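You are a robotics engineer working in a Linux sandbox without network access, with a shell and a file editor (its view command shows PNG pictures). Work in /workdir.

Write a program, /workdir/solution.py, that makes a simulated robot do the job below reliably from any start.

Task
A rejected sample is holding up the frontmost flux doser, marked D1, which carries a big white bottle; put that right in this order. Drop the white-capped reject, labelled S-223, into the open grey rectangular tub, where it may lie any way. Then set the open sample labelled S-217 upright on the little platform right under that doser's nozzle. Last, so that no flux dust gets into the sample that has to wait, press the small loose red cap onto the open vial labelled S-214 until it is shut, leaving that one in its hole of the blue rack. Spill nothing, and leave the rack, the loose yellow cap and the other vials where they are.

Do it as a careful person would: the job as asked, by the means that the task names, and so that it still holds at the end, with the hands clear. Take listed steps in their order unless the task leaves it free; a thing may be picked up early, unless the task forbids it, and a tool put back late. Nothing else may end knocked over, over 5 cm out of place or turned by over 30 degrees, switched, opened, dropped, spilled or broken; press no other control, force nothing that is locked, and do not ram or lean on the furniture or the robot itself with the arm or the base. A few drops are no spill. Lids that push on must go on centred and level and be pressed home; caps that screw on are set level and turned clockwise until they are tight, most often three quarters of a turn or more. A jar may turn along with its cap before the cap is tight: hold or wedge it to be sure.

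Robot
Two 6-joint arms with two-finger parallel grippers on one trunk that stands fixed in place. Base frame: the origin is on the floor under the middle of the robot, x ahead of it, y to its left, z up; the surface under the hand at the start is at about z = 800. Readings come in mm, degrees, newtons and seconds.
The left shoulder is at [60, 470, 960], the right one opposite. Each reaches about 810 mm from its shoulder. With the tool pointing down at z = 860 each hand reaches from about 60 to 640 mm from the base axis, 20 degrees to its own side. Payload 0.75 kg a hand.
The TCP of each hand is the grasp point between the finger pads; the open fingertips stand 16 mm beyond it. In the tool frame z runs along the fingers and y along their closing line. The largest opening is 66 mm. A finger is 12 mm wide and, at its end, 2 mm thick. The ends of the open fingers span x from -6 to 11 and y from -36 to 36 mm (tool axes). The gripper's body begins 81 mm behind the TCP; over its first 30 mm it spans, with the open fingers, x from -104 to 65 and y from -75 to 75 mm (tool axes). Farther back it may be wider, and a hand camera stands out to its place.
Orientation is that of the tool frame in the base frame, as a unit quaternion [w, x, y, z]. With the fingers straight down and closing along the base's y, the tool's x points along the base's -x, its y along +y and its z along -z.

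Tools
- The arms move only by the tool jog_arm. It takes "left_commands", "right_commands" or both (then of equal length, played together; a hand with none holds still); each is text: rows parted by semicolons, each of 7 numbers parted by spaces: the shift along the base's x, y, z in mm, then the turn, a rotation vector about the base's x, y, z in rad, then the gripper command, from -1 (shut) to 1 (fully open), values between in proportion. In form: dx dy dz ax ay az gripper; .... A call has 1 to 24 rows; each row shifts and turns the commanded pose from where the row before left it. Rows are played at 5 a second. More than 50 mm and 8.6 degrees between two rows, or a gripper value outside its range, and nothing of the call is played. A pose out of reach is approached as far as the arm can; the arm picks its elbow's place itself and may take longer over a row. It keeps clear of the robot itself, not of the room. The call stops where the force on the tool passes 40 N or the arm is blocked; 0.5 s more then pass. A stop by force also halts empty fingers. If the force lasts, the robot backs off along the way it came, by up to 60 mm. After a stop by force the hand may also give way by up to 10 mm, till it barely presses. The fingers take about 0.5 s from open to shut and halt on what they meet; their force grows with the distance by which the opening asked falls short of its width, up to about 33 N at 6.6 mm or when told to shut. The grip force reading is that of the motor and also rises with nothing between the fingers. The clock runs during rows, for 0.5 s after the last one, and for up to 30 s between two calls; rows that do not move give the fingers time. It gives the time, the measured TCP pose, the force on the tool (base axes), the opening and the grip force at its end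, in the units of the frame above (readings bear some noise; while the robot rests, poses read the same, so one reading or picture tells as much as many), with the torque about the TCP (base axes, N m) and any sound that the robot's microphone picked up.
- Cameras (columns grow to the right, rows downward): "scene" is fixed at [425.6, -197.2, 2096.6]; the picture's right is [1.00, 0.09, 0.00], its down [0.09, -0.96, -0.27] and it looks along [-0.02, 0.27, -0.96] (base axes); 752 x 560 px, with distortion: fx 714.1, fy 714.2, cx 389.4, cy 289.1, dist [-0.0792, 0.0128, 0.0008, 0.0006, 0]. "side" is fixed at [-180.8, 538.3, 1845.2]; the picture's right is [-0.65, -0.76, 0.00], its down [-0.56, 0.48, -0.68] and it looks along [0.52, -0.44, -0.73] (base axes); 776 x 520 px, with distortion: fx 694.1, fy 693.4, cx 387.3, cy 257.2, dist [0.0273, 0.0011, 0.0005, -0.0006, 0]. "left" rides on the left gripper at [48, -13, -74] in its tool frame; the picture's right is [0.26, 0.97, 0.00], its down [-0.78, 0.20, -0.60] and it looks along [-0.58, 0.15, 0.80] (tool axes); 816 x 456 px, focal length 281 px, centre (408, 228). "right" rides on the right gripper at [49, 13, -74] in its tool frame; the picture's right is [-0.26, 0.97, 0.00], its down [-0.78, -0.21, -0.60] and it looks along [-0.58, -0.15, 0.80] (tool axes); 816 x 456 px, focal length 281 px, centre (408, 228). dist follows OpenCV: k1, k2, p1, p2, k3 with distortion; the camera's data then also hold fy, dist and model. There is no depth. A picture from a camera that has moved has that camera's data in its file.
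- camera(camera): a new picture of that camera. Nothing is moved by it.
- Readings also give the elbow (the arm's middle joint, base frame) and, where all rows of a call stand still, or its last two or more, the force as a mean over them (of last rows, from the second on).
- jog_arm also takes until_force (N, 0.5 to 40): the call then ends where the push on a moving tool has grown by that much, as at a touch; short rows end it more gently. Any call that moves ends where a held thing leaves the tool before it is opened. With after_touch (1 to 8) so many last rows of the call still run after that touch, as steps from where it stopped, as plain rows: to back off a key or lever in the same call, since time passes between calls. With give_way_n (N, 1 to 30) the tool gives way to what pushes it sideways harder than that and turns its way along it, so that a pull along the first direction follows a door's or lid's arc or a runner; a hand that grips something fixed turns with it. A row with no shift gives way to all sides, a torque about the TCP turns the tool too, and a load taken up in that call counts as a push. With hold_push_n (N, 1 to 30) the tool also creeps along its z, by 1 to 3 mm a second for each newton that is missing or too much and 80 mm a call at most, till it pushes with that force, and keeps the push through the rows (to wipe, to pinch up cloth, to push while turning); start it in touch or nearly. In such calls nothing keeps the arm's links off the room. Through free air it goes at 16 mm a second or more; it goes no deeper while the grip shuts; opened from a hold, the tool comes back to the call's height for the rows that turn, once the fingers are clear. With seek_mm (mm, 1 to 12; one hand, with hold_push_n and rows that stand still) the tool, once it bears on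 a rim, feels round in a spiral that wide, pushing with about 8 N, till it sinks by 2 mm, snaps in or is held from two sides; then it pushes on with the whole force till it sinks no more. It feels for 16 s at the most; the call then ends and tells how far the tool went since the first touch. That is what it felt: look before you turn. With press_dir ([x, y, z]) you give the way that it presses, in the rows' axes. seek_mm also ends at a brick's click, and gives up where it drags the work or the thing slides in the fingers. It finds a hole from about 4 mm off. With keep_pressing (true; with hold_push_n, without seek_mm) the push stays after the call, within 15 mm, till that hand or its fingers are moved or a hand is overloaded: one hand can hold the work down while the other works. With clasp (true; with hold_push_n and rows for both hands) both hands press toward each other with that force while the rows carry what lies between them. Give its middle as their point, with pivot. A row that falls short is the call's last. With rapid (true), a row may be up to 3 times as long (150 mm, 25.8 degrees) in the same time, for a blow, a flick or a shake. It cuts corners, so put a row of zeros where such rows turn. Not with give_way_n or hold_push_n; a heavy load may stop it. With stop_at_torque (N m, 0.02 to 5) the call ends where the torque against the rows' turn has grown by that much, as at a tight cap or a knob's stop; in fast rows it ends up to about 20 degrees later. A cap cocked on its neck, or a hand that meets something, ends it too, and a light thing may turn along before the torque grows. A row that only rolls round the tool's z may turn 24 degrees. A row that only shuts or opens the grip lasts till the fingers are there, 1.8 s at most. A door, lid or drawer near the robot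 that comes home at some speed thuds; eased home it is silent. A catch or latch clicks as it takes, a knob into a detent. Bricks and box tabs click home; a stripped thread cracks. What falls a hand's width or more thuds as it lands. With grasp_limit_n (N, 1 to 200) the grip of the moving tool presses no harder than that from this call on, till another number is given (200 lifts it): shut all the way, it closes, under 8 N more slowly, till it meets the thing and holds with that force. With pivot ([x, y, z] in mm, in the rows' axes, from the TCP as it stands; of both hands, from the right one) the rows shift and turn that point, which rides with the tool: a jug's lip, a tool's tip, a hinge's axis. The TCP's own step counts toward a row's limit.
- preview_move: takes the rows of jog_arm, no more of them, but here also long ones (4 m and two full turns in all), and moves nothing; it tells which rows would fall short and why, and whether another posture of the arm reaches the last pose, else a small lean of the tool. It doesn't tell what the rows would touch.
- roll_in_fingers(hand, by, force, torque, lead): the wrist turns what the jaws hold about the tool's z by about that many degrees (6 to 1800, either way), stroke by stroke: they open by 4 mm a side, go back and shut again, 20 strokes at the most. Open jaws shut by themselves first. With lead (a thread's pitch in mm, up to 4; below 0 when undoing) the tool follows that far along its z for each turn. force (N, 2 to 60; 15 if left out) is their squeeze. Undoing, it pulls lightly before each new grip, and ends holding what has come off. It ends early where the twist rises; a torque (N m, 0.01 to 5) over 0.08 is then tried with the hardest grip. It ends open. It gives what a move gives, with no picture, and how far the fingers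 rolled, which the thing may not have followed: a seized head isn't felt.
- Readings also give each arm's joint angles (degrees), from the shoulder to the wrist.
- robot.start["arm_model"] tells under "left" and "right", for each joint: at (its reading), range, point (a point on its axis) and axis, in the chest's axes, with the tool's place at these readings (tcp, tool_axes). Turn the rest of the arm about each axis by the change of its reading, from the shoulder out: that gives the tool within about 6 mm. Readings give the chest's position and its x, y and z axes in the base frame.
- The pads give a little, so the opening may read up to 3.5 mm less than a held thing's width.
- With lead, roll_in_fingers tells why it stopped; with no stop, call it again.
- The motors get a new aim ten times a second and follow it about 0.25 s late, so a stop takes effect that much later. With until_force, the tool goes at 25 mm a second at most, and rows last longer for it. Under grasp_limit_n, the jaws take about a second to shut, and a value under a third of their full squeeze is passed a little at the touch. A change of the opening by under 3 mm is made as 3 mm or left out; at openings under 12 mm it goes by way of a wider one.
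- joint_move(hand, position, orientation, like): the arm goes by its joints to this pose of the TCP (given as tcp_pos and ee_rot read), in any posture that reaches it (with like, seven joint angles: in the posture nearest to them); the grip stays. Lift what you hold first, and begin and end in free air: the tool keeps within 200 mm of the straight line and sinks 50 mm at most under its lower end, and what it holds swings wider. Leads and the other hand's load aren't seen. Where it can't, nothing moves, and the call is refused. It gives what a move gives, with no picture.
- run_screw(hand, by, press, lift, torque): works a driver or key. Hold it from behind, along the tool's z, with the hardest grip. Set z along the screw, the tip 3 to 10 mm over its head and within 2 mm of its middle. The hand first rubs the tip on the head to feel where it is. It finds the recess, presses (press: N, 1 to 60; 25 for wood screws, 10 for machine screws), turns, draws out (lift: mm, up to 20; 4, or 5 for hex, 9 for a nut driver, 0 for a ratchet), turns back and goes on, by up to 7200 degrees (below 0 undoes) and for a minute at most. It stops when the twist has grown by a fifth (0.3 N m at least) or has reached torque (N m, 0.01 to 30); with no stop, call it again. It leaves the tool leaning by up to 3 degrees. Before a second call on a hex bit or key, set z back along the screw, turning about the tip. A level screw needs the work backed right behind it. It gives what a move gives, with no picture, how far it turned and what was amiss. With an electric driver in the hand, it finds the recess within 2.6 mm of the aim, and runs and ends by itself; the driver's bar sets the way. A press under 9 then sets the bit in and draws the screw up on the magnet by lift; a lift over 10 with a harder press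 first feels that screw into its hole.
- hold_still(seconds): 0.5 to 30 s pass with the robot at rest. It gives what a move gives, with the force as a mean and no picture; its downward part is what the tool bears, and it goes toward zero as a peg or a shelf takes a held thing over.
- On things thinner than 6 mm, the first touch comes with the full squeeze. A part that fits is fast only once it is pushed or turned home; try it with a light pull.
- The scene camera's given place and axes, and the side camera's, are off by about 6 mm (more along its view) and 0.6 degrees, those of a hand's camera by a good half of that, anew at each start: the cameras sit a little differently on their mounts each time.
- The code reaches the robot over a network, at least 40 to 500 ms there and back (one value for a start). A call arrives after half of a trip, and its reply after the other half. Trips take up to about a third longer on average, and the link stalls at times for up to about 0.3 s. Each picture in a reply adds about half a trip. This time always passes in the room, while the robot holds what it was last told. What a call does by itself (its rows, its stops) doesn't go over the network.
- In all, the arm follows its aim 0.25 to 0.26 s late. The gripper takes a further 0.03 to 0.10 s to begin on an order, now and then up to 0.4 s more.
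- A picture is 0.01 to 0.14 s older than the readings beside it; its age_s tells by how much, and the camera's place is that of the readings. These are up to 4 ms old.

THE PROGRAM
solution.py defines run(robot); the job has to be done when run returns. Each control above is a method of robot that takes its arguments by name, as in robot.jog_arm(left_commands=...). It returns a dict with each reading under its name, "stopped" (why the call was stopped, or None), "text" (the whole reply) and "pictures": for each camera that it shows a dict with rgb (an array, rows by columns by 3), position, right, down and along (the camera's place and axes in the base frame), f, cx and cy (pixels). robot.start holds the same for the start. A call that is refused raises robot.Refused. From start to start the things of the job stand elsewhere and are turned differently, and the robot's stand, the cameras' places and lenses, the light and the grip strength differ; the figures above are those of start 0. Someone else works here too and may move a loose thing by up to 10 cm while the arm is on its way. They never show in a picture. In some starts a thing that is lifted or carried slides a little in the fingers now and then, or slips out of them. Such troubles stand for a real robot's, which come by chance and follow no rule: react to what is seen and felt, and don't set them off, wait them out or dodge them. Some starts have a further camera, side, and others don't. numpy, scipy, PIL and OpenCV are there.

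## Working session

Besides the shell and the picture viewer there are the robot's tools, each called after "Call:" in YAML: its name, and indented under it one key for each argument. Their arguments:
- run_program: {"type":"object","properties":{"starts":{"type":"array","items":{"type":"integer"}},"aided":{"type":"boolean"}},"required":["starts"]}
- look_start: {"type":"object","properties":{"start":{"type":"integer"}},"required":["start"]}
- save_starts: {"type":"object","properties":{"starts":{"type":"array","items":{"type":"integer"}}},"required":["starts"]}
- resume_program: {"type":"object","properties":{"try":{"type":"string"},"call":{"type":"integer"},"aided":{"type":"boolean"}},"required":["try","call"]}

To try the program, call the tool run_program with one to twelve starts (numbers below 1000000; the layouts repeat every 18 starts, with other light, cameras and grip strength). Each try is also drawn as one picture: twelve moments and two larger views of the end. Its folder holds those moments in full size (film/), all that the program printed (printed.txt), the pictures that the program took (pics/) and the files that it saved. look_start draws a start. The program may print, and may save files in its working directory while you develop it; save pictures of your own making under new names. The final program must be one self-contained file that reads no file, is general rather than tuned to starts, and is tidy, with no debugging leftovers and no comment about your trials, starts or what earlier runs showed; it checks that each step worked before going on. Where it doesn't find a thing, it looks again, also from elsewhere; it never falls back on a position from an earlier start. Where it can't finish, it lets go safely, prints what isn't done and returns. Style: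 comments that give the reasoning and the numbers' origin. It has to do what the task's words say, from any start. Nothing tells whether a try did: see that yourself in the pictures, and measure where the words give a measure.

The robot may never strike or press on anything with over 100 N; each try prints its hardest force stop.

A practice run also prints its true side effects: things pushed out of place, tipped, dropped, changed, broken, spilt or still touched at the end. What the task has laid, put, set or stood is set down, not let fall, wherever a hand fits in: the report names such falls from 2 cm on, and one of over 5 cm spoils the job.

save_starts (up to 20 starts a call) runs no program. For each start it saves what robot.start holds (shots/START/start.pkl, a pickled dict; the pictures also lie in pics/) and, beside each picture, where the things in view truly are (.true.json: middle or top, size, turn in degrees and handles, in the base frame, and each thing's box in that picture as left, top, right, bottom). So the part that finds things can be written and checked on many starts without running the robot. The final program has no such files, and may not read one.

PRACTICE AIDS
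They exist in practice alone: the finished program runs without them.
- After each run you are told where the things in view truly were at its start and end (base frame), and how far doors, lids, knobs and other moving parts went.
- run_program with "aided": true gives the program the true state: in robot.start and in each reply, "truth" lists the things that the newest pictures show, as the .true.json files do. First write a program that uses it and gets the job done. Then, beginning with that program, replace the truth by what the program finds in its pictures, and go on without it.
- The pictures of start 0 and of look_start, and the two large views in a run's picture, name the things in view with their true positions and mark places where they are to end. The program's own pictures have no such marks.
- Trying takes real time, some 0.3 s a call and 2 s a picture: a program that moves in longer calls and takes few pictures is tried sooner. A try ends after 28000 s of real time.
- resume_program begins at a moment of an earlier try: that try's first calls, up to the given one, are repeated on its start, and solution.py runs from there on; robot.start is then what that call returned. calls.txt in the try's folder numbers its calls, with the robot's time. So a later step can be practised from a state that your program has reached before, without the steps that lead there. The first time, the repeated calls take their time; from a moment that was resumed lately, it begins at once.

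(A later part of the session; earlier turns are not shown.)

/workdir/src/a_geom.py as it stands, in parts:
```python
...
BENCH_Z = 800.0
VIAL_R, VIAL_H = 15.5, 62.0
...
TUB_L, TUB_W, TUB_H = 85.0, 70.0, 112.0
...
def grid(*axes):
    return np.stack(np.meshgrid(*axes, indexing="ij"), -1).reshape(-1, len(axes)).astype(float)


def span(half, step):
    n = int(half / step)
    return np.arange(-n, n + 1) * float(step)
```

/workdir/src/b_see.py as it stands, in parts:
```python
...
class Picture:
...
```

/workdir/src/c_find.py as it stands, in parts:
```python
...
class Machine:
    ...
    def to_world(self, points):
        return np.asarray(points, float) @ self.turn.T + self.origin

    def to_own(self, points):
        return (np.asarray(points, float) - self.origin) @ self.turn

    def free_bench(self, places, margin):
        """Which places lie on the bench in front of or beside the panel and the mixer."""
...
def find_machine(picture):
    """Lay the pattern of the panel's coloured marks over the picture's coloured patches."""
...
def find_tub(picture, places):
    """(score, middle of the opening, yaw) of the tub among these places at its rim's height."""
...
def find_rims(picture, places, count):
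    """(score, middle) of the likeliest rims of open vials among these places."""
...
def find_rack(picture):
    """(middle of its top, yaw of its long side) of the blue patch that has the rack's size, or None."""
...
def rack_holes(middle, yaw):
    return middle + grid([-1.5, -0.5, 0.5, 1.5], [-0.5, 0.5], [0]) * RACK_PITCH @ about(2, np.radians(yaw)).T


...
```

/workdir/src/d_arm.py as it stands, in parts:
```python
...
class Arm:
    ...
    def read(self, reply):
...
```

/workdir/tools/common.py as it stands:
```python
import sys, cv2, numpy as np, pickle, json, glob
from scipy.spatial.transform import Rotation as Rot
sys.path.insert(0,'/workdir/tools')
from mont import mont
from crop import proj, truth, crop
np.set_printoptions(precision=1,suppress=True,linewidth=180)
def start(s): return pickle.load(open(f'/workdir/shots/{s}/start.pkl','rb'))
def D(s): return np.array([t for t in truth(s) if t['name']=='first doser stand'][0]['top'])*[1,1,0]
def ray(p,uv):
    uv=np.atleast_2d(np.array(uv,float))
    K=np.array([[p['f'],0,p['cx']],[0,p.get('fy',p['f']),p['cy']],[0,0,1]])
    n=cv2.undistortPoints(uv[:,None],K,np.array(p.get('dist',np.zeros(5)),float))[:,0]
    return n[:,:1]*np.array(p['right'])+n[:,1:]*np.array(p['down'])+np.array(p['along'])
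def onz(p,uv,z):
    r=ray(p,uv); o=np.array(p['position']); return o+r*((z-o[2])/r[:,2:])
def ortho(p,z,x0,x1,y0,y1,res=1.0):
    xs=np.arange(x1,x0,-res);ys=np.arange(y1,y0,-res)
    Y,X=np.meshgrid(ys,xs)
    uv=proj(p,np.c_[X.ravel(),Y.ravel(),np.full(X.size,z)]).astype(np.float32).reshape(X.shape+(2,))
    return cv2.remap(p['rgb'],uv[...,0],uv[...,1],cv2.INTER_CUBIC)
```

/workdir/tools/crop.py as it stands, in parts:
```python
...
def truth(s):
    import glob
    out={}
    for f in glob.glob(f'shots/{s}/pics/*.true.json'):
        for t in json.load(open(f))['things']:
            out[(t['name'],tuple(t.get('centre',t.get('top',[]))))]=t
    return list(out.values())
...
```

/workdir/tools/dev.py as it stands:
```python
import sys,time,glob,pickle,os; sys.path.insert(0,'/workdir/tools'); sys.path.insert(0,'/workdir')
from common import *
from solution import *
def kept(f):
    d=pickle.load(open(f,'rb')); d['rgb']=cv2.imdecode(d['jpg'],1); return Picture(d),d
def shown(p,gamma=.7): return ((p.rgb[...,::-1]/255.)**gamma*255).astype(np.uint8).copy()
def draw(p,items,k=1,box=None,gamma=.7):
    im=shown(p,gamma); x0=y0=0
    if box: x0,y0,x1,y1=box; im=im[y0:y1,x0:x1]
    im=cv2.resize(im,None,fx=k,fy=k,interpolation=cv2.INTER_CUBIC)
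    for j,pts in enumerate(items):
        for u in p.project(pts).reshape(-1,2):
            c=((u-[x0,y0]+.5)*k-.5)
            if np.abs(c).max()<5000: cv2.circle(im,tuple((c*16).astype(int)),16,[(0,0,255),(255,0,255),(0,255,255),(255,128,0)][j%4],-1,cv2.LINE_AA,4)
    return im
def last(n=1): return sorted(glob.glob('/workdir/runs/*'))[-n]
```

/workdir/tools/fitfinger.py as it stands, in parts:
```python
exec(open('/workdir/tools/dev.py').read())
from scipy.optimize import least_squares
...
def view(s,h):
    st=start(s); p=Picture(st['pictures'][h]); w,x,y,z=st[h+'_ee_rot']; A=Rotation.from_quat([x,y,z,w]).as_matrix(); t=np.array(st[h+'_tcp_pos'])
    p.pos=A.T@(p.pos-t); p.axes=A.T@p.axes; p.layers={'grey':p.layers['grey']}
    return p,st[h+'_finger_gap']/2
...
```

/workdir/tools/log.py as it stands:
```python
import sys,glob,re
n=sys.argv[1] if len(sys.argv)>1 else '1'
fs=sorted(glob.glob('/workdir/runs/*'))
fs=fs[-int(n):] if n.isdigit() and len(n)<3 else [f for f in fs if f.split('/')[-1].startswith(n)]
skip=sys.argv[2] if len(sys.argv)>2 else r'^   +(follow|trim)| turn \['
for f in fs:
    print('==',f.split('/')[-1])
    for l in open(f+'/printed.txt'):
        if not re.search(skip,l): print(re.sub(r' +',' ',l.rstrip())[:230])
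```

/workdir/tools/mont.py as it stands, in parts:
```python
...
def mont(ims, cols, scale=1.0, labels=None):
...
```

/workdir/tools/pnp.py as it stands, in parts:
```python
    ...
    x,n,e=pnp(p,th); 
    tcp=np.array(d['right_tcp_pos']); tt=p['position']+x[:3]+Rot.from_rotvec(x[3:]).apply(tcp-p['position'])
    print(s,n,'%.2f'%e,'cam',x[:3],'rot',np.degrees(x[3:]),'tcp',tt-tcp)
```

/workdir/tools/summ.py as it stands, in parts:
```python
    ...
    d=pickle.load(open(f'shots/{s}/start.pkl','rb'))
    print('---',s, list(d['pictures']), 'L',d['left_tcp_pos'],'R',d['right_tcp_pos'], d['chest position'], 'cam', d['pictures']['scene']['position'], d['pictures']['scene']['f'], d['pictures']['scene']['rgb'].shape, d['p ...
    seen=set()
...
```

View /workdir/start0/pics/000_scene.png

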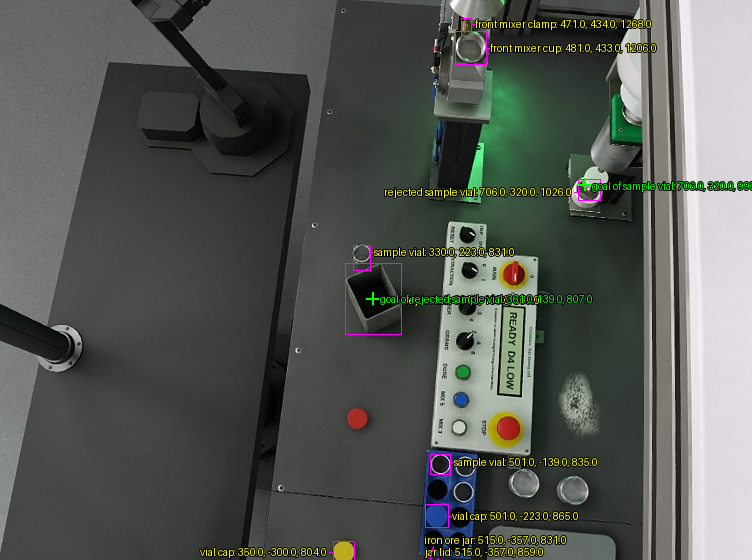

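```bash
cd /workdir && python3 tools/log.py 015 | tail -32 | cut -c1-200; cat > /tmp/sc.py <<'E'
exec(open('/workdir/tools/dev.py').read())
np.set_printoptions(precision=2)
out=[]
for s in range(0,58,2):
    st=start(s); p=Picture(st['pictures']['scene']); m=find_machine(p)
    T=truth(s); d=D(s)
    places = m.to_world(grid(np.arange(-520, -40, 3), np.arange(-850, 150, 3), [BENCH_Z + TUB_H])); places=places[m.free_bench(places, 25)]
    sc,tub,yaw=find_tub(p,places); sc2=find_tub(p,places[np.linalg.norm(places-tub,axis=1)>90])[0]
    places = m.to_world(grid(np.arange(-520, -40, 2), np.arange(-430, 150, 2), [BENCH_Z + VIAL_H]))
    r=find_rims(p, places[m.free_bench(places, 10)], 2)
    rack=find_rack(p); pl=(rack_holes(*rack)[:, None] + grid(span(6, 1.5), span(6, 1.5), [23])).reshape(-1, 3)
    rr=find_rims(p,pl,5)
    print(s,'tub %.2f %.2f'%(sc,sc2),m.to_own(tub)[:2].round(),'rim %.2f %.2f'%(r[0][0],r[1][0]),m.to_own(r[0][1])[:2].round(),'rack',[('%.2f'%a,*m.to_own(b)[:2].round().astype(int).tolist()) for a,b in rr[:4]],'side' in st['pictures'], np.round(st['left_tcp_pos']),np.round(st['right_tcp_pos']))
E
python3 /tmp/sc.py | cut -c1-260
```

```text
== 015_start9
plan 27.98 [351.9 -64.9 817.2 20. 65. ]
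cap_view 1.00 [-5.8 2.8 -1.1]
cap_hover 1.00 [-0.7 1.4 -1.2]
low tcp [351.7 -64.1 822.3] here [19. 65.2] F [ -5.6 -11.9 2.7] T [35. -8. 18.] gap 56.10 dq [-1.3 1.5 -8.7 5. 0.7 -7. ]
touch tcp [352.7 -63. 821.5] here [19.7 64.2] F [ 0.1 4.5 17.2] T [-91. 6. -66.] gap 56.50 dq [ -2.8 12.6 -2.5 11.9 -5. -14.2]
eased tcp [353.6 -62.9 822.3] here [19.5 63.8] F [ 3.7 6.1 -6.8] T [-10. 10. -13.] gap 56.10 dq [ -1. -18.5 -9.1 10.1 -0.2 -11.8]
at 0.98 [-0.1 -0.2 -0.1] [ 5.9 -1.5 13.3]
44 tcp [352.9 -62.2 822.6] here [19.7 63.5] F [ 4.7 9.4 -8.3] T [-38. -3. -12.] gap 44.00 dq [ -1.7 -17.9 -9.5 9.7 1. -9.9]
shut tcp [353.4 -61.9 823.2] here [19.5 63.4] F [ 2.7 8.4 -1.6] T [-17. -5. -3.] gap 35.40 dq [ -1.2 -17.7 -8.6 8.6 0.9 -10.6]
rim 45 1.00 [ 2.6 -3.8 -1.4] cap 0.47 [ 5.1 -1.4 16.6]
rim 25 0.70 [-0.2 1.4 1.9] cap 0.84 [ 5.8 -1.5 14.7]
rim 12 0.40 [-0.2 0.3 -1.3] cap 0.81 [ 5.7 -1.5 14.9]
rim 5 0.44 [-0.1 0.2 -0.5] cap 0.88 [ 5.8 -1.7 14.2]
settled tcp [ 427.2 -167.7 894.8] here [44.4 64.6] F [-8.3 -5.5 2.6] T [-17. 12. -1.] gap 35.40 dq [ -2.7 6.5 -11.6 0.9 4.2 -5.2]
down tcp [ 427.7 -164.4 886.4] here [43.9 64.2] F [ 0.9 0.9 10.3] T [-26. 41. 5.] gap 35.40 dq [-2.4 10.9 -4.4 1.5 4.3 -4.4]
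push 4 tcp [ 427.2 -164.1 886.3] here [43.7 63.9] F [7.7 6.3 5.4] T [-17. 33. 5.] gap 35.60 dq [-1.5 -0.9 -8.1 -3.7 13.2 -0.7]
[] [([424.0, -171.0, 835.0], 3), ([424.0, -170.0, 869.0], 1)]
push 8 tcp [ 426.4 -164.2 885.8] here [43.8 64.2] F [ 8.1 7.4 10. ] T [-15. 41. 4.] gap 35.60 dq [-1. 4.1 -3.4 -8.3 14.7 3.7]
[] [([423.0, -171.0, 835.0], 3), ([423.0, -170.0, 869.0], 1)]
push 12 tcp [ 424.5 -164.6 885.1] here [43.5 64.6] F [ 6.1 5.1 12.8] T [ 49. -9. -10.] gap 35.60 dq [-3.3 10.2 -0.8 -2.4 16.7 -5.6]
[] [([422.0, -171.0, 835.0], 4), ([421.0, -171.0, 869.0], 3)]
push 16 tcp [ 423.5 -168.2 882.4] here [44.1 65.4] F [ 7.5 5.2 11.3] T [ 29. -36. -10.] gap 35.60 dq [-0.3 15. 0.7 -4.4 17. 4.2]
[] [([421.0, -173.0, 835.0], 3), ([419.0, -174.0, 866.0], 2)]
push 20 tcp [ 422.7 -168.6 881.5] here [44.1 65.6] F [10.1 6.1 17.6] T [ 24. -10. -3.] gap 35.60 dq [-0.8 20. 4. -3. 20.7 2.6]
[] [([420.0, -174.0, 835.0], 2), ([419.0, -175.0, 866.0], 2)]
push 24 tcp [ 421.6 -169.5 880.3] here [44.3 66. ] F [13.7 12.3 21. ] T [ 2. -10. 1.] gap 35.60 dq [-0.7 25.1 6.9 -3.6 23.4 5.2]
['heard: snap'] [([418.0, -175.0, 835.0], 2), ([418.0, -176.0, 865.0], 2)]
relaxed tcp [ 422.5 -168.3 882.2] here [43.1 66.1] F [-7.2 -5.6 -2.5] T [ 6. -6. 1.] gap 35.60 dq [-2.2 -6.4 -6.9 1.3 3.5 -3.1]
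open tcp [ 423. -167.8 882.7] here [43.2 65.8] F [-2.8 -1.1 0.8] T [-29. 24. 1.] gap 43.60 dq [-1.9 -6.1 -7.1 -0.7 6. 0.3]
up tcp [ 428. -167.3 930.8] here [44.9 64.6] F [-0.1 2.4 -9.7] T [ 14. -36. -2.] gap 43.60 dq [ -1.3 -18.1 -10.3 -0.9 4.9 3.6]
0 tub 1.00 0.49 [-347. -183.] rim 1.00 0.35 [-378.  -99.] rack [('1.00', -163, -501), ('1.00', -164, -459), ('1.00', -206, -459), ('0.33', -205, -543)] True [ 230.  672. 1209.] [ 301. -470. 1159.]
2 tub 0.99 0.44 [-333. -122.] rim 0.95 0.31 [-327. -206.] rack [('1.00', -244, -532), ('1.00', -244, -491), ('1.00', -285, -491), ('0.27', -284, -574)] True [ 180.  712. 1203.] [ 301. -470. 1159.]
4 tub 0.76 0.45 [-265. -352.] rim 1.00 0.37 [-354. -133.] rack [('1.00', -192, -535), ('1.00', -192, -493), ('1.00', -234, -493), ('0.32', -231, -577)] True [ 300.  470. 1158.] [ 300. -470. 1158.]
6 tub 0.91 0.51 [-298. -251.] rim 0.99 0.26 [-386. -138.] rack [('1.00', -236, -536), ('1.00', -236, -494), ('1.00', -279, -494), ('0.32', -284, -572)] True [ 300.  470. 1158.] [ 300. -470. 1158.]
8 tub 1.00 0.53 [-441. -259.] rim 0.91 0.33 [-277. -127.] rack [('1.00', -193, -534), ('1.00', -194, -492), ('1.00', -235, -493), ('0.26', -232, -578)] True [ 242.  661. 1208.] [ 301. -470. 1158.]
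10 tub 1.00 0.43 [-353. -300.] rim 1.00 0.39 [-377. -205.] rack [('1.00', -234, -535), ('1.00', -235, -493), ('1.00', -277, -493), ('0.24', -275, -531)] True [ 300.  470. 1158.] [ 300. -470. 1158.]
12 tub 0.99 0.47 [-473. -135.] rim 1.00 0.50 [-357. -145.] rack [('1.00', -244, -534), ('1.00', -244, -493), ('1.00', -286, -493), ('0.21', -283, -577)] True [ 300.  470. 1159.] [ 301. -470. 1159.]
14 tub 0.99 0.45 [-433. -325.] rim 0.96 0.34 [-335. -205.] rack [('1.00', -233, -533), ('1.00', -233, -492), ('1.00', -275, -492), ('0.26', -234, -611)] True [ 300.  470. 1158.] [ 301. -187. 1209.]
16 tub 1.00 0.46 [-300. -299.] rim 1.00 0.37 [-426. -265.] rack [('1.00', -203, -534), ('1.00', -203, -492), ('1.00', -245, -493), ('0.30', -242, -578)] True [ 300.  470. 1158.] [ 300. -470. 1159.]
18 tub 1.00 0.50 [-347. -182.] rim 0.99 0.41 [-378.  -98.] rack [('1.00', -164, -501), ('1.00', -164, -459), ('1.00', -206, -459), ('0.34', -205, -543)] True [ 230.  672. 1209.] [ 301. -470. 1159.]
20 tub 1.00 0.52 [-334. -120.] rim 1.00 0.38 [-329. -205.] rack [('1.00', -244, -534), ('1.00', -244, -492), ('1.00', -286, -492), ('0.34', -285, -576)] True [ 310.  319. 1210.] [ 301. -470. 1159.]
22 tub 1.00 0.52 [-263. -351.] rim 1.00 0.37 [-354. -132.] rack [('1.00', -191, -534), ('1.00', -192, -491), ('1.00', -233, -493), ('0.32', -232, -577)] True [ 300.  470. 1158.] [ 300. -470. 1158.]
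24 tub 1.00 0.53 [-297. -253.] rim 1.00 0.35 [-386. -140.] rack [('1.00', -235, -535), ('1.00', -235, -493), ('1.00', -277, -493), ('0.30', -276, -578)] True [ 244.  662. 1209.] [ 301. -470. 1159.]
26 tub 0.99 0.54 [-444. -256.] rim 0.85 0.34 [-278. -125.] rack [('1.00', -195, -536), ('1.00', -195, -493), ('1.00', -236, -493), ('0.22', -233, -579)] True [ 301.  470. 1158.] [ 301. -470. 1158.]
28 tub 1.00 0.41 [-350. -300.] rim 1.00 0.36 [-375. -205.] rack [('1.00', -234, -533), ('1.00', -234, -492), ('1.00', -276, -492), ('0.36', -275, -576)] True [ 235.  676. 1203.] [ 301. -470. 1159.]
30 tub 1.00 0.46 [-472. -131.] rim 1.00 0.36 [-356. -143.] rack [('1.00', -245, -535), ('1.00', -245, -492), ('1.00', -287, -493), ('0.32', -285, -579)] True [ 233.  670. 1209.] [ 301. -470. 1158.]Traceback (most recent call last):
  File "/tmp/sc.py", line 11, in <module>
    rack=find_rack(p); pl=(rack_holes(*rack)[:, None] + grid(span(6, 1.5), span(6, 1.5), [23])).reshape(-1, 3)
                           ~~~~~~~~~~^^^^^^^
TypeError: solution.rack_holes() argument after * must be an iterable, not NoneType
```

```bash
cd /workdir && ls runs/015_start9 runs/014_start3 | grep k0; cat > /tmp/v.py <<'E'
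exec(open('/workdir/tools/dev.py').read())
fs=glob.glob('runs/015_start9/k*rim_45*')+glob.glob('runs/014_start3/k*rim_45*')+glob.glob('runs/015_start9/k*after2*')+glob.glob('runs/014_start3/k*after2*')
cv2.imwrite('view/a.png',mont([shown(kept(f)[0]) for f in fs],2,1,[f[5:] for f in fs]))
E
python3 /tmp/v.py
```

```text
k001_scene.pkl
k002_cap_view.pkl
k003_cap_hover.pkl
k004_cap_at.pkl
k005_cap_held.pkl
k006_cap_up.pkl
k007_rim_45.pkl
k008_rim_25.pkl
k009_rim_12.pkl
k010_rim_5.pkl
k011_rim_settled.pkl
k012_down.pkl
k013_push8.pkl
k014_push16.pkl
k015_push26.pkl
k016_after.pkl
k017_after2.pkl
k001_scene.pkl
k002_cap_view.pkl
k003_cap_hover.pkl
k004_cap_at.pkl
k005_cap_held.pkl
k006_cap_up.pkl
k007_rim_45.pkl
k008_rim_25.pkl
k009_rim_12.pkl
k010_rim_5.pkl
k011_rim_settled.pkl
k012_down.pkl
k013_pushed.pkl
k014_after.pkl
k015_after2.pkl
```

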